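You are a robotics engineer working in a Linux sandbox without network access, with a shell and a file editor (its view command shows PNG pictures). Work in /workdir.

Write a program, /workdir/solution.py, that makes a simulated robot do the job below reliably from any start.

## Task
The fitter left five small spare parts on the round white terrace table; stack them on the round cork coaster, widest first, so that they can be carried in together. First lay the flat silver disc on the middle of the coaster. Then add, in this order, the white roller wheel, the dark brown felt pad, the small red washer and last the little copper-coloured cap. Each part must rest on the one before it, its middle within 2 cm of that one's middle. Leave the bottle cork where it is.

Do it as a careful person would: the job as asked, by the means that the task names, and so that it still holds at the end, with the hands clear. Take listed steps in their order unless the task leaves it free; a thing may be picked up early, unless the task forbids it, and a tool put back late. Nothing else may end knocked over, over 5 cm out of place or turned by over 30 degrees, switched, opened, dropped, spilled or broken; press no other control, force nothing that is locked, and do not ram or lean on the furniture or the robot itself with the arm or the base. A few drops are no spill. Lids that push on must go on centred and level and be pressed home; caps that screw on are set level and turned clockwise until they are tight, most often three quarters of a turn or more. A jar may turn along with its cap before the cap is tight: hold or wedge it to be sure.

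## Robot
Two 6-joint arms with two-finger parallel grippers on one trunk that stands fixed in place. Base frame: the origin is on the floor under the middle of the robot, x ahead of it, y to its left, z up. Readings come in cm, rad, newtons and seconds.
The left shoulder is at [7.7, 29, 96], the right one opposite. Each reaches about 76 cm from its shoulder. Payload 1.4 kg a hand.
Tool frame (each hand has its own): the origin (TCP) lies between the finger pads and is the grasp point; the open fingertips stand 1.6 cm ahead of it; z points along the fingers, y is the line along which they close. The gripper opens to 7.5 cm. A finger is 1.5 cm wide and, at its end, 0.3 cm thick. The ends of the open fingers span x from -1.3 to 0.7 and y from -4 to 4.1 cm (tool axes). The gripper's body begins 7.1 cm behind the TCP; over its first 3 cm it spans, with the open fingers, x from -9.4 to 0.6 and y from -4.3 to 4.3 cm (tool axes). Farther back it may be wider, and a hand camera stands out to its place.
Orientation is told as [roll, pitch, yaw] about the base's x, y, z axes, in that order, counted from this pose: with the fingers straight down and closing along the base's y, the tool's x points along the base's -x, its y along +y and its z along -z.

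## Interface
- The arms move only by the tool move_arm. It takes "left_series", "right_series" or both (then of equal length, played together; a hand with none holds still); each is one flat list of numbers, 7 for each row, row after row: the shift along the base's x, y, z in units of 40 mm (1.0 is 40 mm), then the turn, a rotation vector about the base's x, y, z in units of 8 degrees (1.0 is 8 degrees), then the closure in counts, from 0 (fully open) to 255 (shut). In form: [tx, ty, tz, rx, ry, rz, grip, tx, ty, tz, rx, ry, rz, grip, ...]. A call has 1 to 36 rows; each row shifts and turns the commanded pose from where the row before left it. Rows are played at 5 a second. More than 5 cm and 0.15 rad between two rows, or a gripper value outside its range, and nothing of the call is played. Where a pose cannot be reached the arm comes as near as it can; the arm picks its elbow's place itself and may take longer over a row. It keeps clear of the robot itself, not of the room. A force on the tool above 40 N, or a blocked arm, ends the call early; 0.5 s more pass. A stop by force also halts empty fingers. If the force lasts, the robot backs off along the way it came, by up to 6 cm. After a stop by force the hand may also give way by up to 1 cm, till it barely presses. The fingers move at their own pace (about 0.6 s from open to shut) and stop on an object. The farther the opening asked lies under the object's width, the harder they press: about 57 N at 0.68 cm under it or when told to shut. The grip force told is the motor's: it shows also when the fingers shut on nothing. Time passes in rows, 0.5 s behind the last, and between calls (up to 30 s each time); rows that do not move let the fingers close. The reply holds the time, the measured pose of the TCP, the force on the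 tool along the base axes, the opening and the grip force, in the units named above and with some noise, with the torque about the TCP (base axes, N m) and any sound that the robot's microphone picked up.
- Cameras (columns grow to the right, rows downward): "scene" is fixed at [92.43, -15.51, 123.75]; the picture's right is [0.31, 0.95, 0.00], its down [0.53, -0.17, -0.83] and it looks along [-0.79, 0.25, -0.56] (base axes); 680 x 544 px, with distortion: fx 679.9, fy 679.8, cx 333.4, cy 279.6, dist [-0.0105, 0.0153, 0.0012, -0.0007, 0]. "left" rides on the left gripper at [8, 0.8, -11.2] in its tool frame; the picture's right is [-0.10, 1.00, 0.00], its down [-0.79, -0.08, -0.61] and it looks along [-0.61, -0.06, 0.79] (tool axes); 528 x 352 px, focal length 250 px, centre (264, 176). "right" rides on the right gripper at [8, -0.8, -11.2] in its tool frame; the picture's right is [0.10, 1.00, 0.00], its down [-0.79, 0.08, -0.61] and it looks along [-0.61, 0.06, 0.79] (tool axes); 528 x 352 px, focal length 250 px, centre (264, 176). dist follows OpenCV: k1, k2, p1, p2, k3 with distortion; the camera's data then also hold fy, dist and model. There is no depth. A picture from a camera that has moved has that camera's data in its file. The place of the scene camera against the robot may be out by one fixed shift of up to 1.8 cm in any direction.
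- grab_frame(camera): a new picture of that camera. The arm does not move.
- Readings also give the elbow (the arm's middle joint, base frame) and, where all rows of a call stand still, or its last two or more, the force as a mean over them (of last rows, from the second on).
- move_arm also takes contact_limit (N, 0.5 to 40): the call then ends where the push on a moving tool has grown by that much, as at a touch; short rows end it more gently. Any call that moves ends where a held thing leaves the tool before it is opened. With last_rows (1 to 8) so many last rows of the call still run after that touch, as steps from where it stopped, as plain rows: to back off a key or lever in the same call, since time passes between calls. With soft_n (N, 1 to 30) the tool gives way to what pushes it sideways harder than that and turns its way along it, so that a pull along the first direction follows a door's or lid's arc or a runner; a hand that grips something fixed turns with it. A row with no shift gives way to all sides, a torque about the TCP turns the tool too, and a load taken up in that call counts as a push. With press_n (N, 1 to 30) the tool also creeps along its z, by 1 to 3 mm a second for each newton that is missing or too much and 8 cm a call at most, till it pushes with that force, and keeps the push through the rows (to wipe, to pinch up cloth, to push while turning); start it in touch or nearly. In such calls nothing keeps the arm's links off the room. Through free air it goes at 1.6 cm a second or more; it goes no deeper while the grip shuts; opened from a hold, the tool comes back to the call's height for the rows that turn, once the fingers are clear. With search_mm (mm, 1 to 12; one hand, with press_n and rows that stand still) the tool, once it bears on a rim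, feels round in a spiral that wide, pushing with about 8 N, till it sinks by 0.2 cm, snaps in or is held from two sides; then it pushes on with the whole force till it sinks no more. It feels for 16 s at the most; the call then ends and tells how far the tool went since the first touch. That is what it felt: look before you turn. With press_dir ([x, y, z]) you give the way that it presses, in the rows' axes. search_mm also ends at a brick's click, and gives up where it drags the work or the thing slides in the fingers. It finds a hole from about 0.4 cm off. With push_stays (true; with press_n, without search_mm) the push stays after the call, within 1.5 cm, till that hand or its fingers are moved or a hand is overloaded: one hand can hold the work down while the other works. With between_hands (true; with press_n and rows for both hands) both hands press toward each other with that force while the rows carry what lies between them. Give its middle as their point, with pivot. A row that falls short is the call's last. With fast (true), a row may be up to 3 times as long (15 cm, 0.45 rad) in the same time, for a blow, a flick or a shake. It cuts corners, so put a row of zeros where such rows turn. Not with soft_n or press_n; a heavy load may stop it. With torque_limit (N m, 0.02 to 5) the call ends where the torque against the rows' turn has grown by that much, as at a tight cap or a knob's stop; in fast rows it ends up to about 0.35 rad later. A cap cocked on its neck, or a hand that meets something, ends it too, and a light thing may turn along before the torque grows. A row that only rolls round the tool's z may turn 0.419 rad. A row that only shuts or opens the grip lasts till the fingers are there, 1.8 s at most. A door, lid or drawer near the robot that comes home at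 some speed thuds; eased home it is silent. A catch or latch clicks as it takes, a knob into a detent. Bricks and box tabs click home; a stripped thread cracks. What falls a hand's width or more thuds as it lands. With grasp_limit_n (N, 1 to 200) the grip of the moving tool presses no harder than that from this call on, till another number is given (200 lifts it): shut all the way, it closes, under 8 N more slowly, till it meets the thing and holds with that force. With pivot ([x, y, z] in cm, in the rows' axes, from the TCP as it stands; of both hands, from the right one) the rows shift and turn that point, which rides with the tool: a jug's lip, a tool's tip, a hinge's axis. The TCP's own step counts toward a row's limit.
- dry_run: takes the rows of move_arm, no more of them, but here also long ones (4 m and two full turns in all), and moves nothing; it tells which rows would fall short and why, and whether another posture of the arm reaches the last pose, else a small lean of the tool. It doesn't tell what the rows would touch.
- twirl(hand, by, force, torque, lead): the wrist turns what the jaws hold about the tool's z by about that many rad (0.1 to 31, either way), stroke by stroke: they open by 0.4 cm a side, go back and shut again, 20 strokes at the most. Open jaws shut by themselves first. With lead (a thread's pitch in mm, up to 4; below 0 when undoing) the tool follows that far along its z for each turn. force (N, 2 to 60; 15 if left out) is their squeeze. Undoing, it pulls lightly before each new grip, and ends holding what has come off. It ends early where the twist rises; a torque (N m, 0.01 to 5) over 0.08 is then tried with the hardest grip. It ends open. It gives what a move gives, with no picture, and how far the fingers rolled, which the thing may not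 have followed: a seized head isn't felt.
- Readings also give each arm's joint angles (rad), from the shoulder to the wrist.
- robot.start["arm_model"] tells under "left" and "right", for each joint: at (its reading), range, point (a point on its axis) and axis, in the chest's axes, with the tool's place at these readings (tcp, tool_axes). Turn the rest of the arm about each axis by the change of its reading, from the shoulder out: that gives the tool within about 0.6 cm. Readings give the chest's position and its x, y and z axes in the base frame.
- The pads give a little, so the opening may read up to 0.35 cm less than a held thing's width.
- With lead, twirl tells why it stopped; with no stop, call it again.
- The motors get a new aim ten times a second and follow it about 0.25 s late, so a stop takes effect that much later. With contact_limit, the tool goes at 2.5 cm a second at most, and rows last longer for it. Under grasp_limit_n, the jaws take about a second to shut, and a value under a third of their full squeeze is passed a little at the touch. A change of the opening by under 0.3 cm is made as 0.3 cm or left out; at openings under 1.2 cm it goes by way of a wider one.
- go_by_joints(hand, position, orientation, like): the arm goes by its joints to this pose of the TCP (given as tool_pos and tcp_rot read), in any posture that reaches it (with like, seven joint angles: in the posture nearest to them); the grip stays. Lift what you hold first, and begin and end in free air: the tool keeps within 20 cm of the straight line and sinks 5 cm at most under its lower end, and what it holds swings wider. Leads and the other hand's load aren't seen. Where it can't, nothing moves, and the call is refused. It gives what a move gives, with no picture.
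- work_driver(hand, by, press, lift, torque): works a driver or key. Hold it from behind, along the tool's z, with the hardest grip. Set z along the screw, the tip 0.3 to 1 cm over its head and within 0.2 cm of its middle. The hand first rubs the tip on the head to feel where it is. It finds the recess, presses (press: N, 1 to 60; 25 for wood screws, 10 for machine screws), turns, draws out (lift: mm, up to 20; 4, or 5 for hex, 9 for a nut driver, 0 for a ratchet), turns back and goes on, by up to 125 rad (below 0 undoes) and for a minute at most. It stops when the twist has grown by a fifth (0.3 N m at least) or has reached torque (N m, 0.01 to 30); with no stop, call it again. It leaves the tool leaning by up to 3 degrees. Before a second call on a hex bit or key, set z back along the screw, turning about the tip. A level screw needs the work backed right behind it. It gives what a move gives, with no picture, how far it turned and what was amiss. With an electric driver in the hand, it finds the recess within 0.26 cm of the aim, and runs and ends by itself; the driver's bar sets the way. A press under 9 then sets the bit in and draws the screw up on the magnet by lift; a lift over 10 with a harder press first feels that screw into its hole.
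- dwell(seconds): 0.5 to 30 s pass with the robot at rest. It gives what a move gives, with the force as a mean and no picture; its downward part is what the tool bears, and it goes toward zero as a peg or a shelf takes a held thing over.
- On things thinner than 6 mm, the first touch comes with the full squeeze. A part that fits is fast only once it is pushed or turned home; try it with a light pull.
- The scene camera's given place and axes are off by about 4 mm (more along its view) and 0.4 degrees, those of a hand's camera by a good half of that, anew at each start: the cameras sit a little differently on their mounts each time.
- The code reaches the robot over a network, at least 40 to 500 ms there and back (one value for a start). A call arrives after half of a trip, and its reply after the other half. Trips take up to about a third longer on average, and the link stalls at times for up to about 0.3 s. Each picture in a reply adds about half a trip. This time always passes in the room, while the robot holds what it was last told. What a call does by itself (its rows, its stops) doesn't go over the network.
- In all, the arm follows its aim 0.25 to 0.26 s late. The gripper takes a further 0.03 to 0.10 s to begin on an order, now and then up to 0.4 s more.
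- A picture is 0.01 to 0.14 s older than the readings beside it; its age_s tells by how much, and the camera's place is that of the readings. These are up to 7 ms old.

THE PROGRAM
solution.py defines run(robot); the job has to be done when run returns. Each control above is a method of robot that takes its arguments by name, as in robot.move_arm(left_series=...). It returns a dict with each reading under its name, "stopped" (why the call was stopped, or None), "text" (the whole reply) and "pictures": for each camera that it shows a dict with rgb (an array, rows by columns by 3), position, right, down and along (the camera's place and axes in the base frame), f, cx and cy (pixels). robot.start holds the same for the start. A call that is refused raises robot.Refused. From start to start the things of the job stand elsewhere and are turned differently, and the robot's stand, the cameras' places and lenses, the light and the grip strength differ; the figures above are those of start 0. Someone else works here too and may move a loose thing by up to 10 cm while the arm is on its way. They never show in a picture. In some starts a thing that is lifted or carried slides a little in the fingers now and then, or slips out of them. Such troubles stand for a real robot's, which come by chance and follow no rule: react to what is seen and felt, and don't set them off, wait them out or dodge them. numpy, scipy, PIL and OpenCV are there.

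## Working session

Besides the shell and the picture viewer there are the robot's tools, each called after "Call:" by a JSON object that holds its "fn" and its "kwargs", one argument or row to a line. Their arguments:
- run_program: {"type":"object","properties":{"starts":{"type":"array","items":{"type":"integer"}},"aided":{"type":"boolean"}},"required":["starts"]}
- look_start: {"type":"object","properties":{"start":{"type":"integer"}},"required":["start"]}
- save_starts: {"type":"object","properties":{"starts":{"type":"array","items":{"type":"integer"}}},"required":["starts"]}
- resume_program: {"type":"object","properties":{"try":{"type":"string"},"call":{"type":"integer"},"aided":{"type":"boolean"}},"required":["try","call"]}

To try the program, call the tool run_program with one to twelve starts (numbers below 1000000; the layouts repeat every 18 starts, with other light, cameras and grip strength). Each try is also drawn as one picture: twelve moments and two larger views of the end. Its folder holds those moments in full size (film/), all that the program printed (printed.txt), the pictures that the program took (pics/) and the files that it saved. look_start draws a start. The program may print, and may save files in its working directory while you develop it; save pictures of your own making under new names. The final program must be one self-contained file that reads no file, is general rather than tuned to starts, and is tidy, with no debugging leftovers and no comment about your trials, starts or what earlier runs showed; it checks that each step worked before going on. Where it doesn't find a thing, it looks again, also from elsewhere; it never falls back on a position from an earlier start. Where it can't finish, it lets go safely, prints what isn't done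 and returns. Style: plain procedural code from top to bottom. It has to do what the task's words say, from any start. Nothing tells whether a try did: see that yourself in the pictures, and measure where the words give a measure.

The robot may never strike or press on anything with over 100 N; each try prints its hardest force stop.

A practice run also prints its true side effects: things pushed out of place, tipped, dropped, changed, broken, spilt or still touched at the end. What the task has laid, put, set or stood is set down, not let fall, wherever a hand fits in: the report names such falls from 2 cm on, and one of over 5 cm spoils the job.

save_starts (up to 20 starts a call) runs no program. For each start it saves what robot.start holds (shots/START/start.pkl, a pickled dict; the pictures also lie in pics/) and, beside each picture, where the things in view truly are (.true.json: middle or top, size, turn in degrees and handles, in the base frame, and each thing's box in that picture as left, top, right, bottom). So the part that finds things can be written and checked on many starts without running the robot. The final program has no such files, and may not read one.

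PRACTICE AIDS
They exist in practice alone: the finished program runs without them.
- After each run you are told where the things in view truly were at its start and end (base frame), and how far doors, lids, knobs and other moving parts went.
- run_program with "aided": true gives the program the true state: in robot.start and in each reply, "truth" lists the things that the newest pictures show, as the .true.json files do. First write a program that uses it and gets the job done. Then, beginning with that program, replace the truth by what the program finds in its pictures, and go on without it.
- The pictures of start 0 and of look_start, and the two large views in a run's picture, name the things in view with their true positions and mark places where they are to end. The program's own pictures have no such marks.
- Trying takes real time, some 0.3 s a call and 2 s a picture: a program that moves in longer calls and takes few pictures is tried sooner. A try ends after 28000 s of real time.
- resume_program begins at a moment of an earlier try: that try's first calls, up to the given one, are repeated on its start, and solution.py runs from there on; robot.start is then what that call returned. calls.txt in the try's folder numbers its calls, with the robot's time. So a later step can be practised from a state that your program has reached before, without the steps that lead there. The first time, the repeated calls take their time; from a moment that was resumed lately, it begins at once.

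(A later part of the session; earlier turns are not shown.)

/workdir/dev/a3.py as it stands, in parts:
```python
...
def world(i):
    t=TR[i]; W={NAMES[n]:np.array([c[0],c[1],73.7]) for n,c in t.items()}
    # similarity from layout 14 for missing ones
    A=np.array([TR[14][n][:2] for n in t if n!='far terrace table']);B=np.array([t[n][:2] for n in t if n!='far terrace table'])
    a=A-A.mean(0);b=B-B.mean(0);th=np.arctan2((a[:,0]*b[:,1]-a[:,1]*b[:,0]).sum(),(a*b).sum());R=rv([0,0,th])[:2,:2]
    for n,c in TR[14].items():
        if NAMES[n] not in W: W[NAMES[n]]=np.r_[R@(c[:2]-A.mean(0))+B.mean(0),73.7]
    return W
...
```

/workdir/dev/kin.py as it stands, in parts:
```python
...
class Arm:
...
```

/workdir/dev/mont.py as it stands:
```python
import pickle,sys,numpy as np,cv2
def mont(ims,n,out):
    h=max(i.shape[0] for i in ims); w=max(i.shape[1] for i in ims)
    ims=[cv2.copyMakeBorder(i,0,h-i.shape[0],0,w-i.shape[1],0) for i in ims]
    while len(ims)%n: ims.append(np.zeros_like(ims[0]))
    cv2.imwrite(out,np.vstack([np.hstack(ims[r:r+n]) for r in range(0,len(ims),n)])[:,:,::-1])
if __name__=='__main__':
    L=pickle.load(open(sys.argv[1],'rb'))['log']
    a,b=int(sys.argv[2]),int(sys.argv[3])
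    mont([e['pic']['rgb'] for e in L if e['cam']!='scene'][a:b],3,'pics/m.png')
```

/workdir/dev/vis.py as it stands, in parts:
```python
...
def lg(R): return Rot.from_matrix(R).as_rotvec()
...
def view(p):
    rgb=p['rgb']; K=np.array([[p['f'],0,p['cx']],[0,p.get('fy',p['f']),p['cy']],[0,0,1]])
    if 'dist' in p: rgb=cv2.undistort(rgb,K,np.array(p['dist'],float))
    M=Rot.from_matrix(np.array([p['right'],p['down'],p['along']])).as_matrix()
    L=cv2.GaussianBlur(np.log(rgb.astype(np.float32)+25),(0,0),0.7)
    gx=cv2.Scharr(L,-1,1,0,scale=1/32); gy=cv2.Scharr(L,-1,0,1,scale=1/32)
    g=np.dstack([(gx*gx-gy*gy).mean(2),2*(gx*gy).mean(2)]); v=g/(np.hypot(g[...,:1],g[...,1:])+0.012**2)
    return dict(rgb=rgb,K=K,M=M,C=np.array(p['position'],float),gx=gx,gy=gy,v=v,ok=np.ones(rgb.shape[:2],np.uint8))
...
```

View /workdir/pics/m.png

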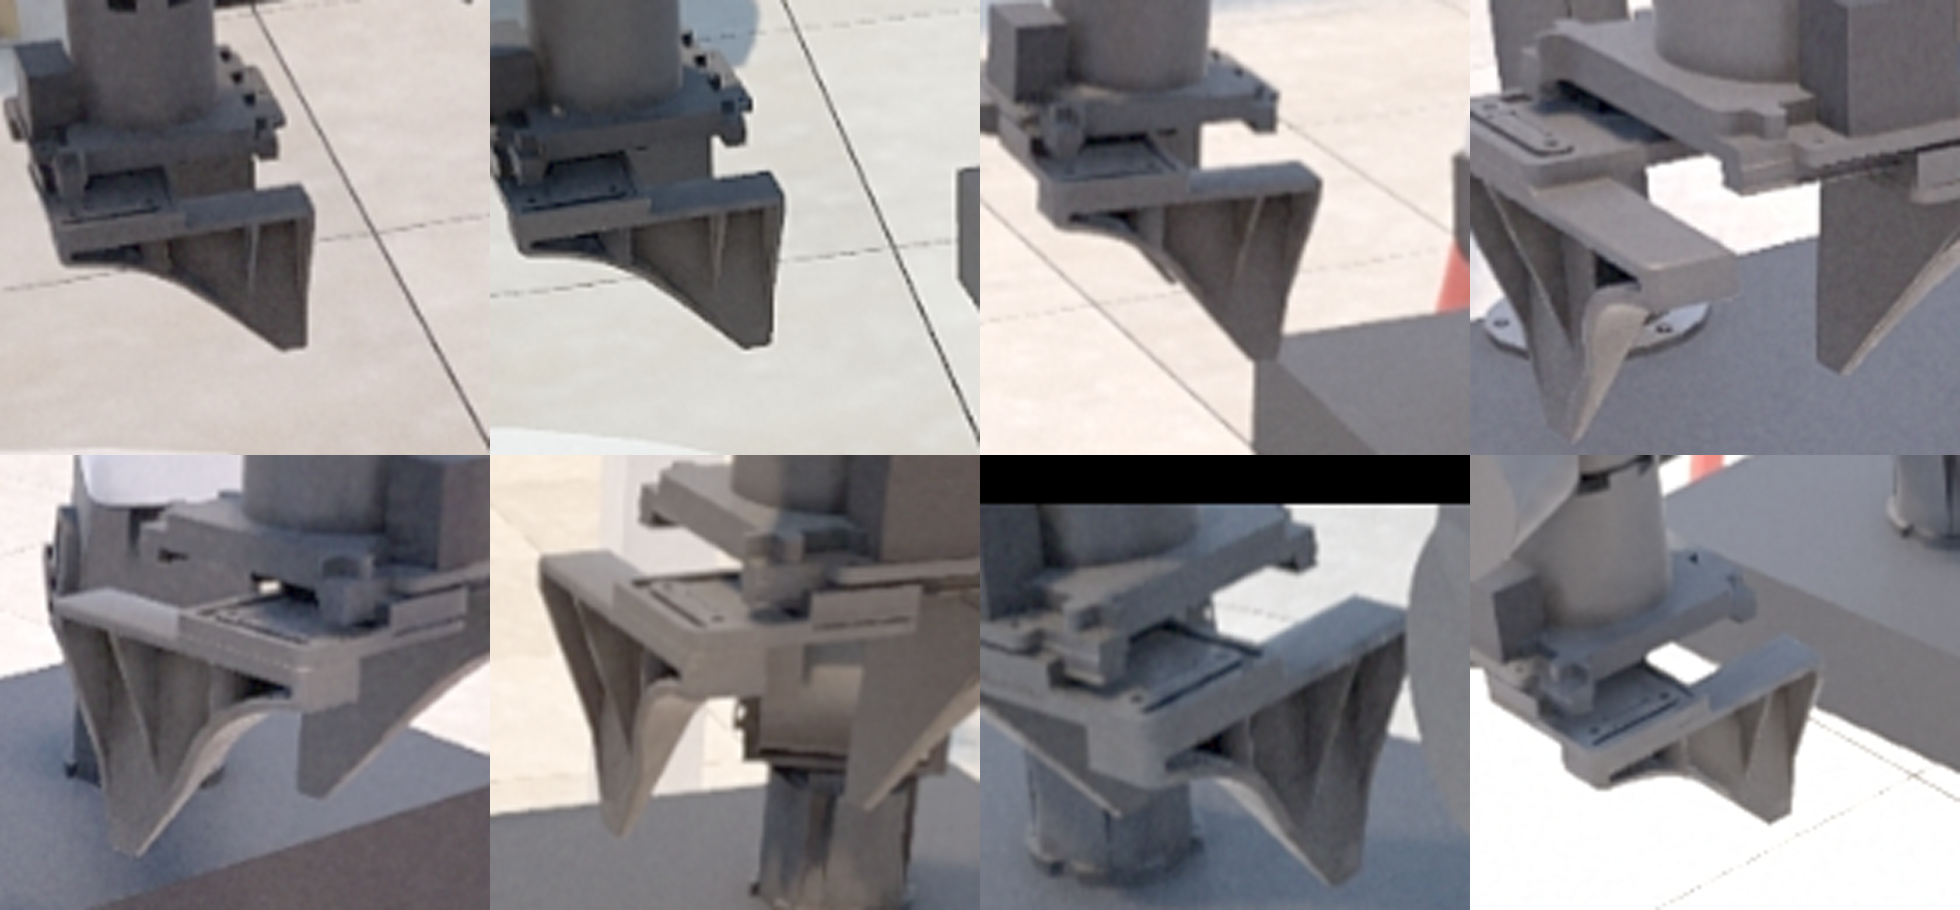

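View /workdir/pics/ma.png

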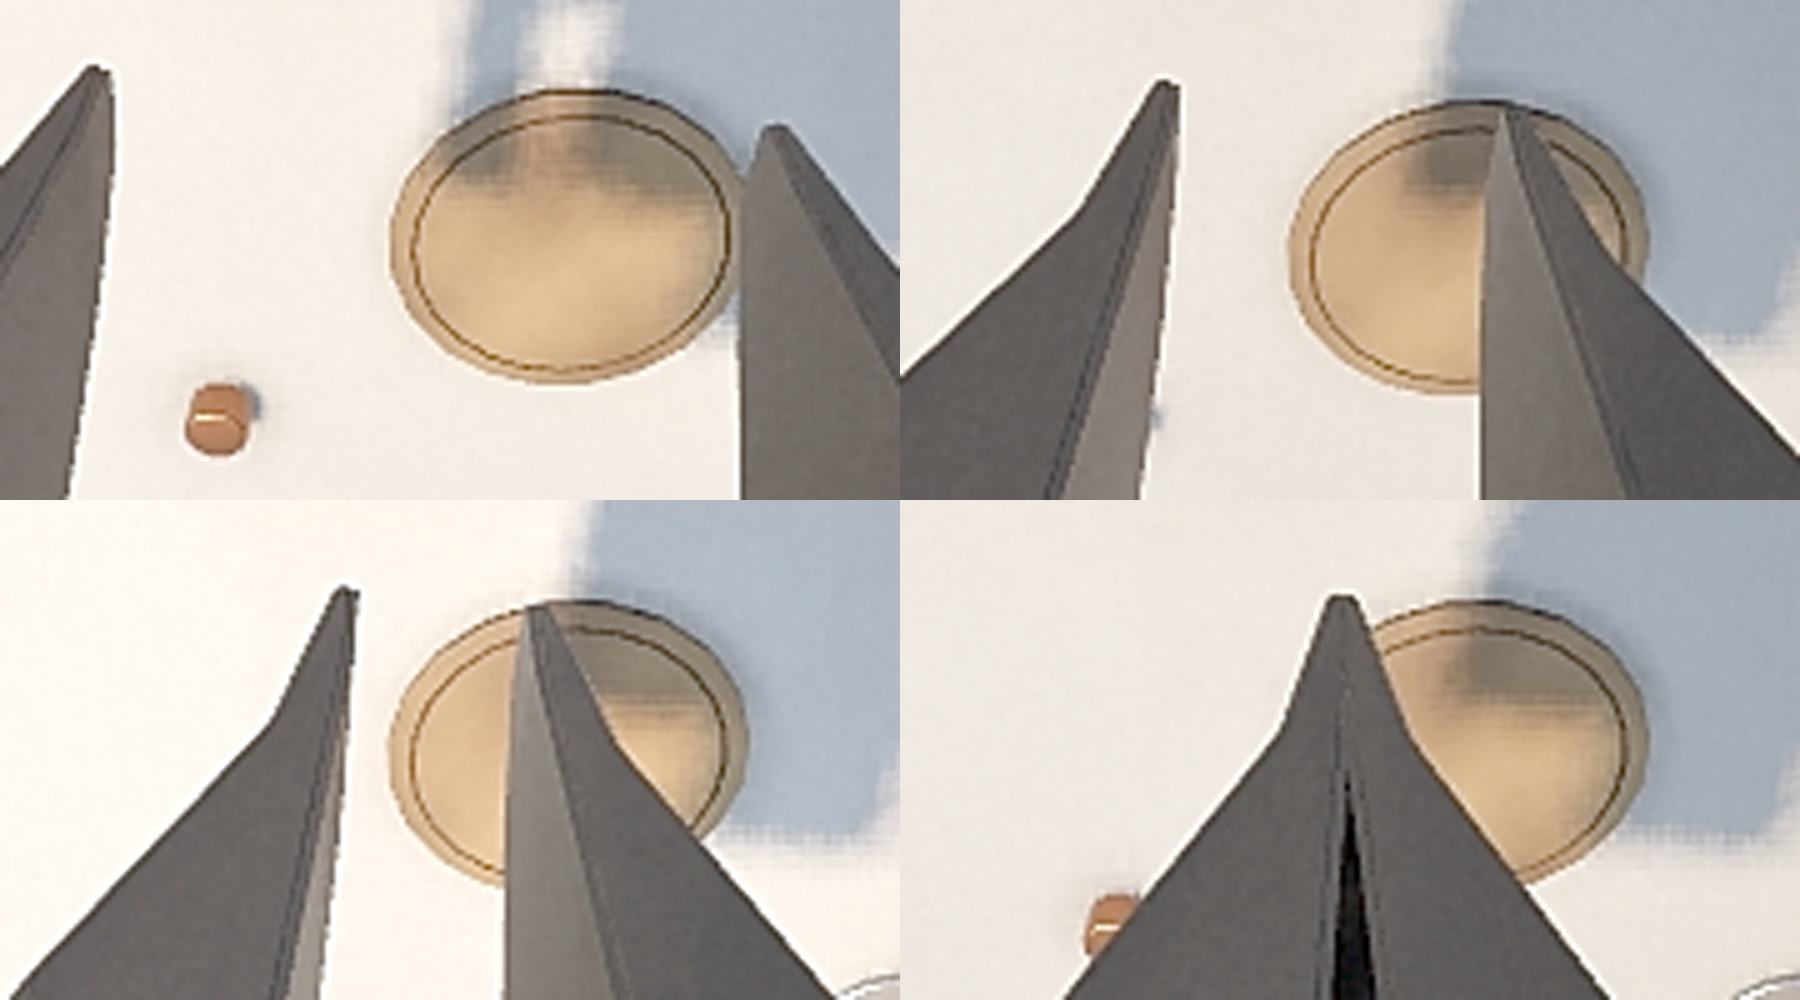

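Call:
{"fn": "save_starts", "kwargs": {
  "starts": [18,19,20,21,22,23,24,25,26,27,28,29,30,31,32,33,34,35,36,37]
}}

```text
shots/18: start.pkl, pics/000_scene.true.json, pics/000_right.true.json, pics/000_left.true.json
shots/19: start.pkl, pics/000_scene.true.json, pics/000_right.true.json, pics/000_left.true.json
shots/20: start.pkl, pics/000_scene.true.json, pics/000_right.true.json, pics/000_left.true.json
shots/21: start.pkl, pics/000_scene.true.json, pics/000_right.true.json, pics/000_left.true.json
shots/22: start.pkl, pics/000_scene.true.json, pics/000_right.true.json, pics/000_left.true.json
shots/23: start.pkl, pics/000_scene.true.json, pics/000_right.true.json, pics/000_left.true.json
shots/24: start.pkl, pics/000_scene.true.json, pics/000_right.true.json, pics/000_left.true.json
shots/25: start.pkl, pics/000_scene.true.json, pics/000_right.true.json, pics/000_left.true.json
shots/26: start.pkl, pics/000_scene.true.json, pics/000_right.true.json, pics/000_left.true.json
shots/27: start.pkl, pics/000_scene.true.json, pics/000_right.true.json, pics/000_left.true.json
shots/28: start.pkl, pics/000_scene.true.json, pics/000_right.true.json, pics/000_left.true.json
shots/29: start.pkl, pics/000_scene.true.json, pics/000_right.true.json, pics/000_left.true.json
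shots/30: start.pkl, pics/000_scene.true.json, pics/000_right.true.json, pics/000_left.true.json
shots/31: start.pkl, pics/000_scene.true.json, pics/000_right.true.json, pics/000_left.true.json
shots/32: start.pkl, pics/000_scene.true.json, pics/000_right.true.json, pics/000_left.true.json
shots/33: start.pkl, pics/000_scene.true.json, pics/000_right.true.json, pics/000_left.true.json
shots/34: start.pkl, pics/000_scene.true.json, pics/000_right.true.json, pics/000_left.true.json
shots/35: start.pkl, pics/000_scene.true.json, pics/000_right.true.json, pics/000_left.true.json
shots/36: start.pkl, pics/000_scene.true.json, pics/000_right.true.json, pics/000_left.true.json
shots/37: start.pkl, pics/000_scene.true.json, pics/000_right.true.json, pics/000_left.true.json
```

Call:
{"fn": "save_starts", "kwargs": {
  "starts": [38,39,40,41,42,43,44,45,46,47,48,49,50,51,52,53,54,55,56,57]
}}

```text
shots/38: start.pkl, pics/000_scene.true.json, pics/000_right.true.json, pics/000_left.true.json
shots/39: start.pkl, pics/000_scene.true.json, pics/000_right.true.json, pics/000_left.true.json
shots/40: start.pkl, pics/000_scene.true.json, pics/000_right.true.json, pics/000_left.true.json
shots/41: start.pkl, pics/000_scene.true.json, pics/000_right.true.json, pics/000_left.true.json
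shots/42: start.pkl, pics/000_scene.true.json, pics/000_right.true.json, pics/000_left.true.json
shots/43: start.pkl, pics/000_scene.true.json, pics/000_right.true.json, pics/000_left.true.json
shots/44: start.pkl, pics/000_scene.true.json, pics/000_right.true.json, pics/000_left.true.json
shots/45: start.pkl, pics/000_scene.true.json, pics/000_right.true.json, pics/000_left.true.json
shots/46: start.pkl, pics/000_scene.true.json, pics/000_right.true.json, pics/000_left.true.json
shots/47: start.pkl, pics/000_scene.true.json, pics/000_right.true.json, pics/000_left.true.json
shots/48: start.pkl, pics/000_scene.true.json, pics/000_right.true.json, pics/000_left.true.json
shots/49: start.pkl, pics/000_scene.true.json, pics/000_right.true.json, pics/000_left.true.json
shots/50: start.pkl, pics/000_scene.true.json, pics/000_right.true.json, pics/000_left.true.json
shots/51: start.pkl, pics/000_scene.true.json, pics/000_right.true.json, pics/000_left.true.json
shots/52: start.pkl, pics/000_scene.true.json, pics/000_right.true.json, pics/000_left.true.json
shots/53: start.pkl, pics/000_scene.true.json, pics/000_right.true.json, pics/000_left.true.json
shots/54: start.pkl, pics/000_scene.true.json, pics/000_right.true.json, pics/000_left.true.json
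shots/55: start.pkl, pics/000_scene.true.json, pics/000_right.true.json, pics/000_left.true.json
shots/56: start.pkl, pics/000_scene.true.json, pics/000_right.true.json, pics/000_left.true.json
shots/57: start.pkl, pics/000_scene.true.json, pics/000_right.true.json, pics/000_left.true.json
```

```bash
cd /workdir; cat > dev/a6.py <<'EOF'
import pickle,sys,json; sys.path.insert(0,'dev')
from vis import *
import kin
np.set_printoptions(precision=4,suppress=True,linewidth=200)
for i in list(range(0,58,3)):
    s=pickle.load(open(f'shots/{i}/start.pkl','rb'))
    o=''
    for h in ['left','right']:
        V=view(s['pictures'][h]); A=kin.Arm(s,h)
        o+=str(A.R0.T@(V['C']-A.p0))+str(lg(A.R0.T@V['M'].T))
    t={th['name']:th['centre'] for th in json.load(open(f'shots/{i}/pics/000_scene.true.json'))['things']}
    print(i,o,s['pictures']['scene'].get('dist'),s['pictures']['scene']['position'],t['cork coaster'],s['pictures']['left']['f'])
EOF
python3 dev/a6.py
```

```text
0 [  7.9711   0.7297 -11.2242][-0.4962 -0.548   1.6014][  7.9972  -0.776  -11.2246][-0.5331 -0.484   1.4152] [-0.0105  0.0153  0.0012 -0.0007  0.    ] [ 92.43 -15.51 123.75] [45.0, 1.9, 73.9] 250.4
3 [  7.9695   0.7122 -11.1985][-0.4958 -0.5471  1.6015][  7.9768  -0.7659 -11.2128][-0.5328 -0.4832  1.4152] [-0.0105  0.0153  0.0012 -0.0007  0.    ] [ 57.83  55.58 153.51] [43.6, 4.1, 73.9] 250.4
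6 [  7.9887   0.6882 -11.2477][-0.4955 -0.5467  1.6011][  7.9884  -0.8001 -11.2297][-0.5332 -0.4826  1.4151] [-0.0105  0.0153  0.0012 -0.0007  0.    ] [ 83.75 -17.99 134.69] [42.1, 8.5, 73.9] 250.4
9 [  8.0001   0.6987 -11.2374][-0.4974 -0.548   1.6002][  7.9972  -0.7693 -11.2394][-0.5342 -0.4843  1.4136] [-0.0105  0.0153  0.0012 -0.0007  0.    ] [ 72.79 -25.21 145.14] [43.0, -5.7, 73.9] 250.4
12 [  7.9796   0.7234 -11.1785][-0.4954 -0.5472  1.6015][  7.9956  -0.7867 -11.207 ][-0.5327 -0.4834  1.4154] [-0.0105  0.0153  0.0012 -0.0007  0.    ] [ 82.84 -23.74 136.08] [47.1, 0.7, 73.9] 250.4
15 [  7.9818   0.6934 -11.2141][-0.4971 -0.5479  1.6007][  8.0053  -0.7789 -11.2299][-0.5345 -0.4839  1.4146] [-0.0105  0.0153  0.0012 -0.0007  0.    ] [ 65.1   70.06 135.85] [50.6, -6.3, 73.9] 250.4
18 [  7.9666   0.7129 -11.2257][-0.4971 -0.5477  1.6031][  7.9746  -0.7847 -11.2338][-0.5343 -0.4839  1.4168] [-0.0105  0.0153  0.0012 -0.0007  0.    ] [ 79.26  36.53 151.26] [45.0, 1.9, 73.9] 250.4
21 [  7.9962   0.712  -11.228 ][-0.4961 -0.5475  1.6013][  7.9765  -0.7667 -11.2137][-0.5335 -0.4839  1.415 ] [-0.0105  0.0153  0.0012 -0.0007  0.    ] [ 70.71 -24.3  141.16] [43.6, 4.1, 73.9] 250.4
24 [  7.9859   0.6914 -11.2294][-0.4955 -0.5476  1.6002][  7.9737  -0.7708 -11.2331][-0.5325 -0.4838  1.4139] [-0.0105  0.0153  0.0012 -0.0007  0.    ] [ 91.98  -0.74 124.29] [42.1, 8.5, 73.9] 250.4
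27 [  7.9558   0.7303 -11.2045][-0.4968 -0.5454  1.6012][  7.9545  -0.792  -11.1984][-0.5342 -0.482   1.4151] [-0.0105  0.0153  0.0012 -0.0007  0.    ] [ 72.73  32.13 135.86] [43.0, -5.7, 73.9] 250.4
30 [  7.9746   0.6899 -11.2075][-0.4967 -0.5472  1.6015][  7.9707  -0.8035 -11.2039][-0.5338 -0.4836  1.4151] [-0.0105  0.0153  0.0012 -0.0007  0.    ] [ 42.35  58.47 130.24] [47.1, 0.7, 73.9] 250.4
33 [  7.9651   0.7064 -11.2089][-0.4966 -0.5487  1.6017][  7.9878  -0.7545 -11.1941][-0.5336 -0.4855  1.4152] [-0.0105  0.0153  0.0012 -0.0007  0.    ] [ 87.    27.08 132.71] [50.6, -6.3, 73.9] 250.4
36 [  7.9889   0.689  -11.2312][-0.4947 -0.5465  1.6015][  7.9639  -0.7911 -11.2238][-0.532  -0.4829  1.4151] [-0.0105  0.0153  0.0012 -0.0007  0.    ] [ 58.93  72.47 138.71] [45.0, 1.9, 73.9] 250.4
39 [  7.987    0.692  -11.2065][-0.497  -0.5477  1.6018][  7.9829  -0.7905 -11.2065][-0.534  -0.4841  1.4153] [-0.0105  0.0153  0.0012 -0.0007  0.    ] [ 64.77 -38.58 135.17] [43.6, 4.1, 73.9] 250.4
42 [  7.9852   0.685  -11.2172][-0.4939 -0.5488  1.602 ][  7.9716  -0.7901 -11.1918][-0.5314 -0.4847  1.4158] [-0.0105  0.0153  0.0012 -0.0007  0.    ] [ 91.51  12.14 125.37] [42.1, 8.6, 73.9] 250.4
45 [  7.9668   0.684  -11.1821][-0.4969 -0.5476  1.6025][  7.9623  -0.7727 -11.2127][-0.5342 -0.4844  1.416 ] [-0.0105  0.0153  0.0012 -0.0007  0.    ] [ 79.18  29.97 131.14] [43.0, -5.7, 73.9] 250.4
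48 [  7.9956   0.6943 -11.1634][-0.4966 -0.5475  1.6025][  7.9653  -0.7826 -11.2075][-0.5332 -0.484   1.4164] [-0.0105  0.0153  0.0012 -0.0007  0.    ] [115.49  34.1  151.17] [47.1, 0.7, 73.9] 250.4
51 [  7.961    0.6978 -11.1943][-0.4947 -0.5478  1.6008][  7.9529  -0.8023 -11.2214][-0.532  -0.484   1.4146] [-0.0105  0.0153  0.0012 -0.0007  0.    ] [ 81.22  35.83 156.21] [50.6, -6.3, 73.9] 250.4
54 [  7.9878   0.6882 -11.22  ][-0.497  -0.5469  1.6025][  8.0058  -0.7881 -11.2056][-0.5338 -0.4834  1.4164] [-0.0105  0.0153  0.0012 -0.0007  0.    ] [ 74.75   2.99 146.5 ] [45.0, 1.9, 73.9] 250.4
57 [  7.9748   0.6903 -11.2088][-0.4978 -0.5482  1.6016][  7.9993  -0.7818 -11.1778][-0.5348 -0.4846  1.4152] [-0.0105  0.0153  0.0012 -0.0007  0.    ] [ 74.14  22.05 142.89] [43.6, 4.1, 73.9] 250.4
```

```bash
cd /workdir; mkdir -p src; cat > src/p0_head.py <<'EOF'
"""Stack five small round parts on the cork coaster, widest first.

The things are upright cylinders of known size, found by their outlines and colours.  One Kalman
filter holds their places together with the errors of the cameras and of the arms' readings, so
that every picture also tells where the fingertips truly are.  Lengths are in cm, angles in rad.
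"""
import cv2
import numpy as np
from scipy.spatial.transform import Rotation

# Radius, height and radius of the hole.
SHAPES = {
    'coaster': (4.77, 0.4, 0.0),
    'cork': (1.14, 4.0, 0.0),
    'roller': (1.78, 1.2, 0.77),
    'pad': (1.38, 0.4, 0.0),
    'cap': (0.94, 1.4, 0.0),
    'washer': (0.99, 0.4, 0.4),
    'disc': (2.38, 0.4, 0.0),
}
ORDER = ['disc', 'roller', 'pad', 'washer', 'cap']
HANDS = ('left', 'right')
JOINTS = [0, 1, 3, 4, 5, 6]
UP = np.array([0.0, 0.0, 1.0])
FINGERS_DOWN = np.diag([-1.0, 1.0, -1.0])
# Place and rotation vector of each hand's camera in its tool frame.
MOUNTS = {'left': ([7.98, 0.70, -11.21], [-0.4962, -0.5475, 1.6016]),
          'right': ([7.98, -0.78, -11.21], [-0.5333, -0.4838, 1.4153])}


def turn(vector):
    return Rotation.from_rotvec(vector).as_matrix()


def turn_vector(matrix):
    return Rotation.from_matrix(matrix).as_rotvec()


def orientation(angles):
    return Rotation.from_euler('xyz', angles).as_matrix() @ FINGERS_DOWN


def length(vector):
    return float(np.linalg.norm(vector))


# ---------------------------------------------------------------- arm geometry

def make_arm(start, hand):
    model = start['arm_model'][hand]
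    chest = np.array(start['chest position'])
    axes = np.array(model['axis'])[JOINTS]
    return {'hand': hand,
            'at': np.array(model['at'])[JOINTS],
            'range': np.array(model['range'])[JOINTS],
            'points': np.array(model['point'])[JOINTS] + chest,
            'axes': axes / np.linalg.norm(axes, axis=1, keepdims=True),
            'tcp': np.array(model['tcp']) + chest,
            'tool': Rotation.from_matrix(np.array(model['tool_axes']).T).as_matrix(),
            'mount': (np.array(MOUNTS[hand][0]), turn(MOUNTS[hand][1]))}


def forward(arm, joints):
    """The tool's place and axes at these joint angles, and each joint's point and axis."""
    rot, shift, points, axes = np.eye(3), np.zeros(3), [], []
    for point, axis, step in zip(arm['points'], arm['axes'], turn(arm['axes'] * (joints - arm['at'])[:, None])):
        points.append(rot @ point + shift)
        axes.append(rot @ axis)
        shift = shift + rot @ (point - step @ point)
        rot = rot @ step
    return rot @ arm['tcp'] + shift, rot @ arm['tool'], np.array(points), np.array(axes)


def inverse(arm, pos, rot):
    """The joint angles for a tool pose, or None if it is out of reach."""
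    joints = arm['at'].copy()
    for _ in range(40):
        now, now_rot, points, axes = forward(arm, joints)
        miss = np.r_[pos - now, turn_vector(rot @ now_rot.T)]
        if np.abs(miss).max() < 1e-4:
            return joints
        step = np.linalg.lstsq(np.vstack([np.cross(axes, now - points).T, axes.T]), miss, rcond=None)[0]
        joints = joints + step * min(1.0, 0.3 / np.abs(step).max())
        joints[2] = max(joints[2], 0.3)
    return None
EOF
cat > src/p1_filter.py <<'EOF'


# ---------------------------------------------------------------- the filter

def make_world(start):
    """The filter's state, with nothing found yet."""
    arm_spread = np.r_[[0.4] * 3, [0.06] * 3, [0.006] * 6, [0.01] * 3, [0.3] * 3, [0.004] * 2]
    spreads = {'table': [3.0], 'scene': [1.0] * 3 + [0.007] * 3, 'left': arm_spread, 'right': arm_spread,
               'jitter': [0.04] * 3 + [0.002] * 3, **{name: [10.0] * 2 for name in SHAPES}}
    ends = np.cumsum([len(s) for s in spreads.values()])
    slots = {name: slice(end - len(s), end) for (name, s), end in zip(spreads.items(), ends)}
    x = np.zeros(ends[-1])
    x[slots['table']] = 74.0
    return {'x': x, 'cov': np.diag(np.concatenate(list(spreads.values())) ** 2), 'slots': slots,
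            'spreads': spreads, 'level': {}, 'arms': {hand: make_arm(start, hand) for hand in HANDS}}


def reset(world, name, value, spread):
    """Give one part of the state a new value that is tied to nothing else."""
    slot = world['slots'][name]
    world['x'][slot] = value
    world['cov'][slot, :] = world['cov'][:, slot] = 0
    world['cov'][slot, slot] = np.eye(slot.stop - slot.start) * np.square(spread)


def table_height(world):
    return world['x'][world['slots']['table']][0]


def foot(world, name):
    """The middle of a thing's underside."""
    return np.r_[world['x'][world['slots'][name]], table_height(world) + world['level'][name]]


def error_map(world, hand, pos, rot, joints):
    """The matrix that takes the state to the error (shift and turn, tool axes) of a reading.

    The error is made of a fixed part at the tool, an offset in each joint, sag under gravity in
    the three pitch joints, and a shift and lean of the arm's foot.
    """
    _, _, points, axes = forward(world['arms'][hand], joints)
    by_joint = np.vstack([np.cross(axes, pos - points).T, axes.T])
    loads = np.sum(np.cross((pos + points[3]) / 2 - points, -UP) * axes, axis=1) / 40
    leans = np.vstack([np.cross(np.eye(3)[:2], pos - points[0]).T, np.eye(3)[:, :2]])
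    in_base = np.hstack([by_joint, (by_joint * loads)[:, 1:4], np.eye(6)[:, :3], leans])
    rows = np.zeros((6, len(world['x'])))
    rows[:, world['slots'][hand]] = np.hstack([np.eye(6), np.kron(np.eye(2), rot.T) @ in_base])
    rows[:, world['slots']['jitter']] = np.eye(6)
    return rows


def corrected(world, pos, rot, rows):
    error = rows @ world['x']
    return pos + rot @ error[:3], rot @ turn(error[3:])


def aim_view(world, view):
    """Set the view's camera to where the filter now has it."""
    pos, rot = corrected(world, *view['frame'], view['rows'])
    view['pivot'], view['eye'], view['axes'] = pos, pos + rot @ view['mount'][0], rot @ view['mount'][1]


def edge_terms(world, view, name, edges):
    """A thing's edge points as measurements: misses (pixels) and their slopes to the state."""
    offsets, pixels, normals = edges
    points = foot(world, name) + offsets
    seen = (points - view['eye']) @ view['axes']
    flat = normals * view['focal'] / seen[:, 2:]
    slope = np.c_[flat, -np.sum(flat * seen[:, :2], axis=1) / seen[:, 2]] @ view['axes'].T
    rot = view['frame'][1]
    slopes = -np.c_[slope @ rot, np.cross(points - view['pivot'], slope) @ rot] @ view['rows']
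    slopes[:, world['slots'][name]] += slope[:, :2]
    slopes[:, world['slots']['table']] += slope[:, 2:]
    return np.sum((pixels - project(view, points)) * normals, axis=1), slopes


def absorb(world, view, sightings):
    """Update the filter with the things' edge points; returns how badly they fit it."""
    before, known = world['x'].copy(), np.linalg.inv(world['cov'])
    for step in range(6):
        aim_view(world, view)
        info, pull = known.copy(), known @ (before - world['x'])
        cost = (before - world['x']) @ pull
        for name, edges in sightings.items():
            misses, slopes = edge_terms(world, view, name, edges)
            shared = np.c_[0.25 * edges[2], np.full(len(misses), 0.35)]
            stray = misses - shared @ np.linalg.lstsq(shared, misses, rcond=None)[0]
            weights = np.linalg.inv(np.diag(0.4 + 1.5 * stray ** 2) + shared @ shared.T)
            info += slopes.T @ weights @ slopes
            pull += slopes.T @ weights @ misses
            cost += misses @ weights @ misses - np.sum(stray ** 2 / (0.4 + 1.5 * stray ** 2))
        world['x'] = world['x'] + np.linalg.solve(info, pull)
    world['cov'] = np.linalg.inv(info)
    aim_view(world, view)
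    return cost
EOF
cat > src/p2_vision.py <<'EOF'


# ---------------------------------------------------------------- pictures

def make_view(world, camera, picture, opening=None):
    """A picture's edges, the pixels that the gripper leaves free, and its camera."""
    rgb = picture['rgb']
    focal = np.array([picture['f'], picture.get('fy', picture['f'])])
    centre = np.array([picture['cx'], picture['cy']]) - 0.5
    if picture.get('dist') is not None:
        lens = np.array([[focal[0], 0, centre[0]], [0, focal[1], centre[1]], [0, 0, 1]])
        rgb = cv2.undistort(rgb, lens, np.array(picture['dist'], float))
    shade = cv2.GaussianBlur(np.log(rgb.astype(np.float32) + 60), (0, 0), 0.7)
    gx, gy = cv2.Scharr(shade, -1, 1, 0, scale=1 / 32), cv2.Scharr(shade, -1, 0, 1, scale=1 / 32)
    doubled = np.dstack([(gx * gx - gy * gy).mean(2), (2 * gx * gy).mean(2)])
    doubled /= np.hypot(doubled[..., :1], doubled[..., 1:]) + 0.008 ** 2
    view = {'rgb': rgb, 'gx': gx, 'gy': gy, 'focal': focal, 'centre': centre}
    eye = np.array(picture['position'], float)
    axes = Rotation.from_matrix(np.array([picture['right'], picture['down'], picture['along']]).T).as_matrix()
    free = np.zeros(rgb.shape[:2], np.float32)
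    free[3:-3, 3:-3] = 1
    if camera == 'scene':
        rows = np.zeros((6, len(world['x'])))
        rows[:, world['slots']['scene']] = np.eye(6)
        view.update(frame=(eye, axes), mount=(np.zeros(3), np.eye(3)), rows=rows)
    else:
        arm = world['arms'][camera]
        rot = axes @ arm['mount'][1].T
        pos = eye - rot @ arm['mount'][0]
        view.update(frame=(pos, rot), mount=arm['mount'], rows=error_map(world, camera, pos, rot, inverse(arm, pos, rot)))
        free[gripper_mask(view, arm, opening)] = 0
    view['edge'] = np.dstack([doubled * free[..., None], free])
    reset(world, 'jitter', 0.0, world['spreads']['jitter'])
    aim_view(world, view)
    return view


def gripper_mask(view, arm, opening):
    own = dict(view, eye=arm['mount'][0] - arm.get('tip_shift', 0), axes=arm['mount'][1])
    mask = np.zeros(view['rgb'].shape[:2], np.uint8)
    for side in (-1, 1):
        corners = (np.array(FINGER) + [0, opening / 2, 0]) * [1, side, 1]
        cv2.fillConvexPoly(mask, cv2.convexHull(np.round(project(own, corners)).astype(np.int32)), 1)
    mask[255:, 60:470] = 1
    grow = 5 if 'tip_shift' in arm else 15
    return cv2.dilate(mask, np.ones((grow, grow), np.uint8)) > 0


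def project(view, points):
    seen = (points - view['eye']) @ view['axes']
    return seen[..., :2] / np.maximum(seen[..., 2:], 0.01) * view['focal'] + view['centre']


def sample(image, pixels):
    """The image's values at any array of pixel places; zero outside it."""
    flat = np.clip(pixels, -99, 9999).astype(np.float32).reshape(-1, 2)
    padded = np.vstack([flat, np.zeros((-len(flat) % 512, 2), np.float32)]).reshape(-1, 512, 2)
    values = cv2.remap(image, padded, None, cv2.INTER_LINEAR).reshape((-1,) + image.shape[2:])
    return values[:len(flat)].reshape(pixels.shape[:-1] + image.shape[2:])


def outline(view, name, place):
    """Points on the edges that a thing standing here shows (from its foot), and their normals in the picture."""
    radius, height, hole = SHAPES[name]
    to_eye = view['eye'] - place
    facing = np.arctan2(to_eye[1], to_eye[0])
    near = np.arccos(radius / max(radius, length(to_eye[:2])))
    count = 80 if name == 'coaster' else 40
    angles = (np.arange(count) + 0.5) / count * 2 * np.pi - np.pi
    front = np.abs(angles) < near
    arcs = [(radius, height, angles[~front]), (radius, 0, angles[front])]
    if height > 1:
        arcs.append((radius, height, angles[front][::2]))
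    if hole:
        arcs.append((hole, height, angles[::2]))
    points, tangents = [], []
    for ring, z, arc in arcs:
        c, s = np.cos(arc + facing), np.sin(arc + facing)
        points.append(np.c_[ring * c, ring * s, z + 0 * c])
        tangents.append(np.c_[-s, c, 0 * c] * (-1 if ring == hole else 1))
    for side in (-1, 1) if height > 1 and near > 0.3 else ():
        z = np.arange(0.25, height, 0.25)
        at = facing + side * near
        points.append(np.c_[0 * z + radius * np.cos(at), 0 * z + radius * np.sin(at), z])
        tangents.append(np.tile(side * UP, (len(z), 1)))
    points, tangents = np.vstack(points), np.vstack(tangents)
    along = project(view, place + points + 0.01 * tangents) - project(view, place + points)
    along /= np.linalg.norm(along, axis=1, keepdims=True) + 1e-12
    return points, np.c_[-along[:, 1], along[:, 0]]


def hidden(view, points, blockers):
    """Which points lie behind one of the blockers, each a (name, place of its foot)."""
    behind = np.zeros(len(points), bool)
    rays = view['eye'] - points
    for name, place in blockers:
        radius, height, _ = SHAPES[name]
        low = np.maximum((place[2] - points[:, 2]) / rays[:, 2], 0)
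        high = (place[2] + height - points[:, 2]) / rays[:, 2]
        to_axis = place[:2] - points[:, :2]
        nearest = np.sum(to_axis * rays[:, :2], axis=1) / np.sum(rays[:, :2] ** 2, axis=1)
        nearest = np.minimum(np.maximum(nearest, low), high)
        gap = np.linalg.norm(to_axis - nearest[:, None] * rays[:, :2], axis=1)
        behind |= (high > 1e-4) & (gap < radius + 0.12)
    return behind


def agreement(view, pixels, normals):
    """How well the picture's edges run across the normals (-1 to 1), and whether the pixels are free."""
    edge = sample(view['edge'], pixels)
    nx, ny = normals[..., 0], normals[..., 1]
    return edge[..., 0] * (nx * nx - ny * ny) + edge[..., 1] * 2 * nx * ny, edge[..., 2]


def best_fit(view, name, middle, reach, lifts=(0.0,), blockers=()):
    """The score and place of the outline's best fit in a square round the middle, also a little higher and lower."""
    depth = (middle - view['eye']) @ view['axes'][:, 2]
    if depth < 5:
        return 0.0, middle
    points, normals = outline(view, name, middle)
    whole = len(points)
    shown = ~hidden(view, middle + points, blockers)
    points, normals = points[shown], normals[shown]
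    if len(points) < 0.3 * whole:
        return 0.0, middle
    best = middle
    for half, step in ((reach, 1.4), (1.5 * depth / view['focal'][0], 0.4)):
        ticks = np.linspace(-half, half, 2 * int(half * view['focal'][0] / depth / step + 1) + 1)
        grid = np.stack(np.meshgrid(ticks, ticks, [0.0]), axis=-1).reshape(-1, 3)
        towards_eye = (view['eye'] - middle) / (view['eye'] - middle)[2]
        places = np.vstack([best + grid + lift * towards_eye for lift in lifts])
        fits, free = agreement(view, project(view, places[:, None] + points), normals)
        scores = fits.sum(1) / np.maximum(free.sum(1), 0.6 * len(points))
        best, lifts = places[scores.argmax()], (0.0,)
    return float(scores.max()), best


def find_edges(view, name, place, blockers=()):
    """The picture's edge next to each point of the thing's outline: (offsets from the foot, pixels, normals)."""
    points, normals = outline(view, name, place)
    pixels = project(view, place + points)
    steps = np.arange(-2.25, 2.3, 0.25)
    lines = pixels[:, None] + steps[:, None] * normals[:, None]
    across = sample(view['gx'], lines) * normals[:, None, :1] + sample(view['gy'], lines) * normals[:, None, 1:]
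    strength = cv2.GaussianBlur(np.linalg.norm(across, axis=2), (7, 1), 1.3)
    peak = strength.argmax(1)
    pixels = pixels + steps[peak, None] * normals
    fits, free = agreement(view, pixels, normals)
    good = (peak > 0) & (peak < len(steps) - 1) & (fits > 0.25) & (free > 0.99) & ~hidden(view, place + points, blockers)
    return points[good], pixels[good], normals[good]


def colours(view, name, place):
    """The median colours of a thing's top and of the ground round it."""
    radius, height, hole = SHAPES[name]
    angles = np.linspace(0, 2 * np.pi, 24, endpoint=False)
    circle = np.c_[np.cos(angles), np.sin(angles), 0 * angles]
    inner = (hole + np.array([0.35, 0.65]) * (radius - hole))[:, None, None] * circle + height * UP
    outer = (radius + np.array([0.6, 1.2]))[:, None, None] * circle
    medians = []
    for points in (inner, outer):
        pixels = project(view, place + points.reshape(-1, 3))
        free = sample(view['edge'], pixels)[:, 2] > 0.99
        medians.append(np.median(sample(view['rgb'], pixels[free]), axis=0) if free.sum() > 4 else np.ones(3))
    return medians
EOF
cat >> src/p0_head.py <<'EOF'
EOF
python3 - <<'EOF'
s=open('/workdir/src/p0_head.py').read()
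s=s.replace("\n\ndef turn(vector)","""# Corners of a finger in the tool frame, with y counted outward from its gripping face.
FINGER = [[0.65, 0, 1.6], [0.65, 0.2, 1.6], [0, 0, 1.6], [-5.5, 0, -5.5], [0.65, 0, -6.2], [0.65, 2.4, -6.2]]


def turn(vector)""",1)
open('/workdir/src/p0_head.py','w').write(s)
EOF
cat > dev/lib.py <<'EOF'
import glob,pickle,json,sys
sys.path.insert(0,'/workdir/dev')
for f in sorted(glob.glob('/workdir/src/p*.py')): exec(compile(open(f).read(),f,'exec'))
from mont import mont
np.set_printoptions(precision=2,suppress=True,linewidth=200)
NAMES={'shower screen':'disc','cork coaster':'coaster','door roller':'roller','felt pad':'pad','tap washer':'washer','pipe cap':'cap','far terrace table':'table','cork':'cork'}
TR=pickle.load(open('/workdir/dev/truth.pkl','rb'))
def truth(i):
    t=TR[i%18]; W={NAMES[n]:np.array([c[0],c[1],73.7]) for n,c in t.items()}
    A=np.array([TR[14][n][:2] for n in t if n!='far terrace table']);B=np.array([t[n][:2] for n in t if n!='far terrace table'])
    a=A-A.mean(0);b=B-B.mean(0);th=np.arctan2((a[:,0]*b[:,1]-a[:,1]*b[:,0]).sum(),(a*b).sum());R=turn([0,0,th])[:2,:2]
    for n,c in TR[14].items():
        if NAMES[n] not in W: W[NAMES[n]]=np.r_[R@(c[:2]-A.mean(0))+B.mean(0),73.7]
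    W.pop('table'); return W
def draw(view,places,k=2,mask=True):
    im=cv2.resize(view['rgb'],None,fx=k,fy=k,interpolation=cv2.INTER_CUBIC)
    if mask:
        cs,_=cv2.findContours(cv2.resize((view['edge'][...,2]>.5).astype(np.uint8),None,fx=k,fy=k,interpolation=0),cv2.RETR_LIST,cv2.CHAIN_APPROX_NONE); cv2.drawContours(im,cs,-1,(255,0,255),1)
    for n,b in places.items():
        if (b-view['eye'])@view['axes'][:,2]<3: continue
        P,N=outline(view,n,b)
        for u in project(view,P+b):
            if abs(u).max()<2000: cv2.circle(im,(int((u[0]+.5)*k),int((u[1]+.5)*k)),1 if k>1 else 0,(0,200,0),-1)
    return im
EOF
cat > dev/a7.py <<'EOF'
from lib import *
D=pickle.load(open('runs/004_start0/log.pkl','rb')); w=make_world(D['start']); ims=[]
for h in HANDS: w['arms'][h]['tip_shift']=np.zeros(3)
for e in D['log']:
    v=make_view(w,e['cam'],e['pic'],e['read'][e['cam']+'_gripper_width']); im=draw(v,truth(0),1)
    b=truth(0)['coaster']; P,N=outline(v,'cork',truth(0)['cork'])
    ims.append(im)
mont(ims,3,'pics/m.png')
u=project(v,truth(0)['cork']+P); print(np.sum((u-u.mean(0))*N,1))
EOF
PYTHONPATH=dev python3 dev/a7.py
```

```text
Traceback (most recent call last):
  File "/workdir/dev/a7.py", line 1, in <module>
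    from lib import *
  File "/workdir/dev/lib.py", line 3, in <module>
    for f in sorted(glob.glob('/workdir/src/p*.py')): exec(compile(open(f).read(),f,'exec'))
                                                      ~~~~^^^^^^^^^^^^^^^^^^^^^^^^^^^^^^^^^^
  File "/workdir/src/p0_head.py", line 7, in <module>
    import cv2
ModuleNotFoundError: No module named 'cv2'
```

View /workdir/pics/m.png

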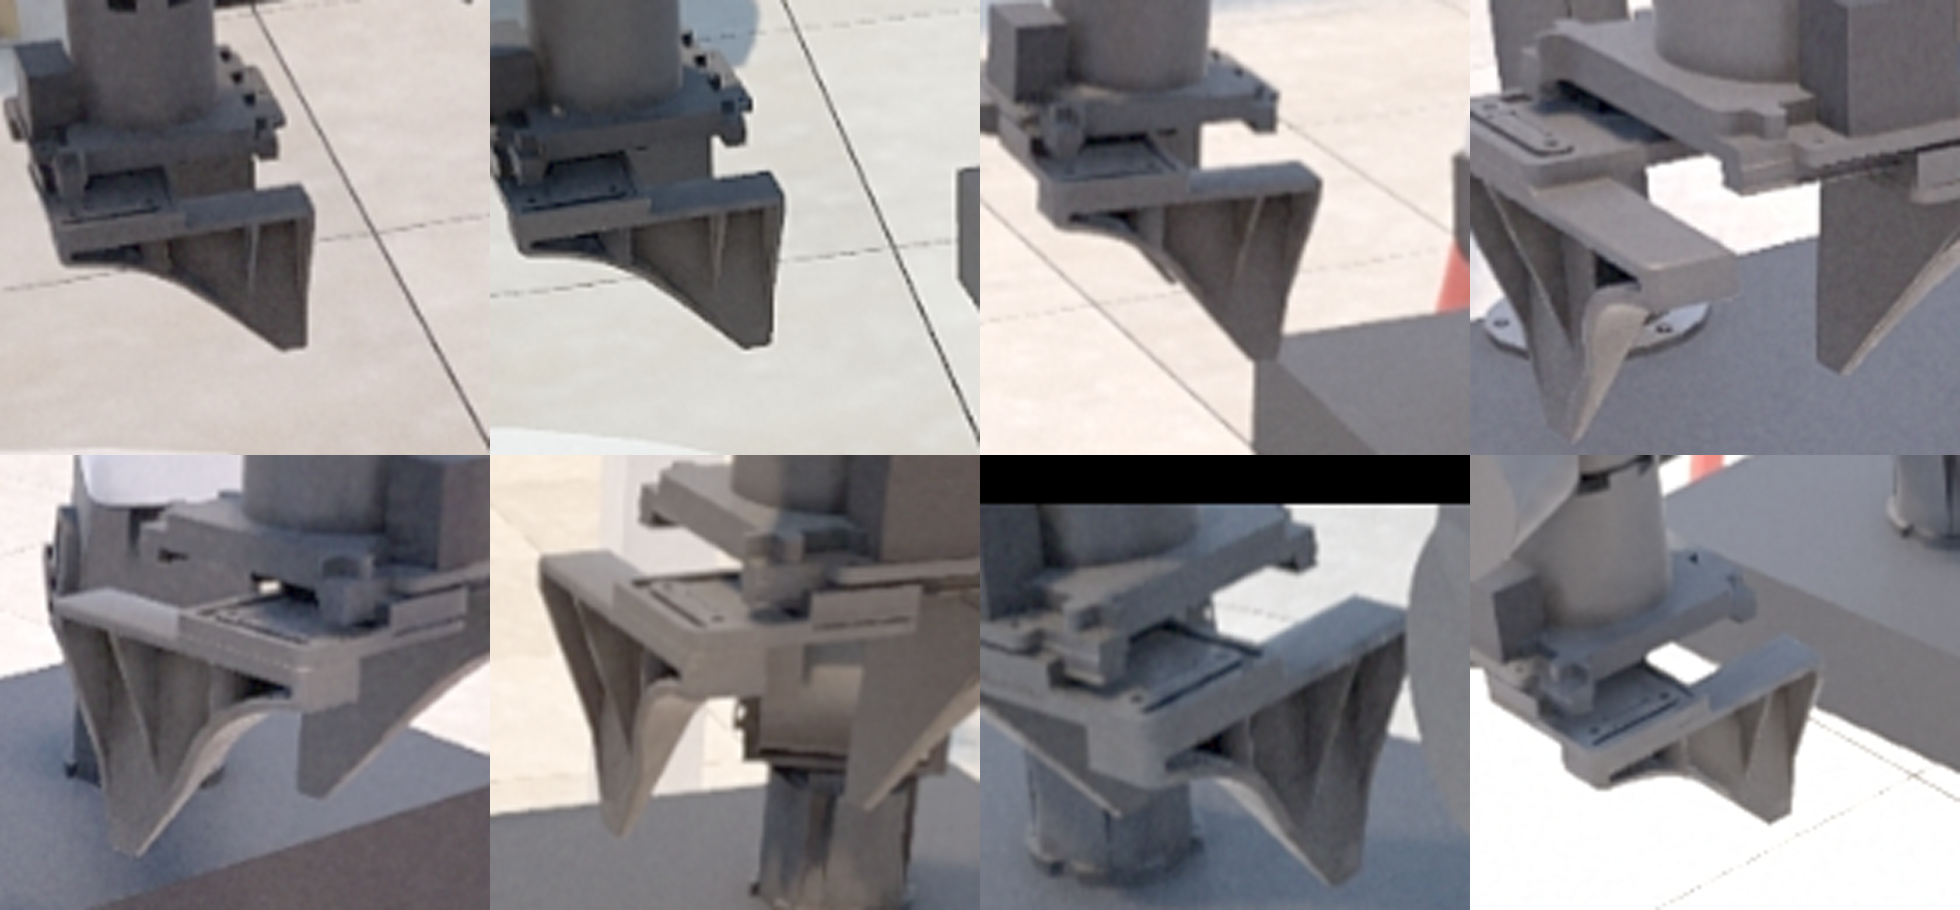

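```bash
cd /workdir; python3 dev/a7.py
```

```text
[15.42 15.69 15.94 16.16 16.29 16.22 15.83 14.93 13.42 11.35 10.84 12.   12.83 13.4  13.82 14.14 14.42 14.67 14.91 15.17  9.92 11.47 12.65 13.51 14.14 14.63 15.01 15.34 15.62 15.87 16.1  16.3  16.44
 16.49 16.39 16.03 15.31 14.1  12.36 10.2   8.98  4.52  1.36 -0.55 -1.53 -1.74 -1.14  0.5   3.46  7.41  9.52  9.52  9.52  9.52  9.52  9.52  9.52  9.52  9.52  9.52  9.52  9.52  9.52  9.52  9.52  9.68
  9.68  9.68  9.68  9.68  9.68  9.68  9.68  9.68  9.68  9.68  9.68  9.68  9.68  9.68]
```

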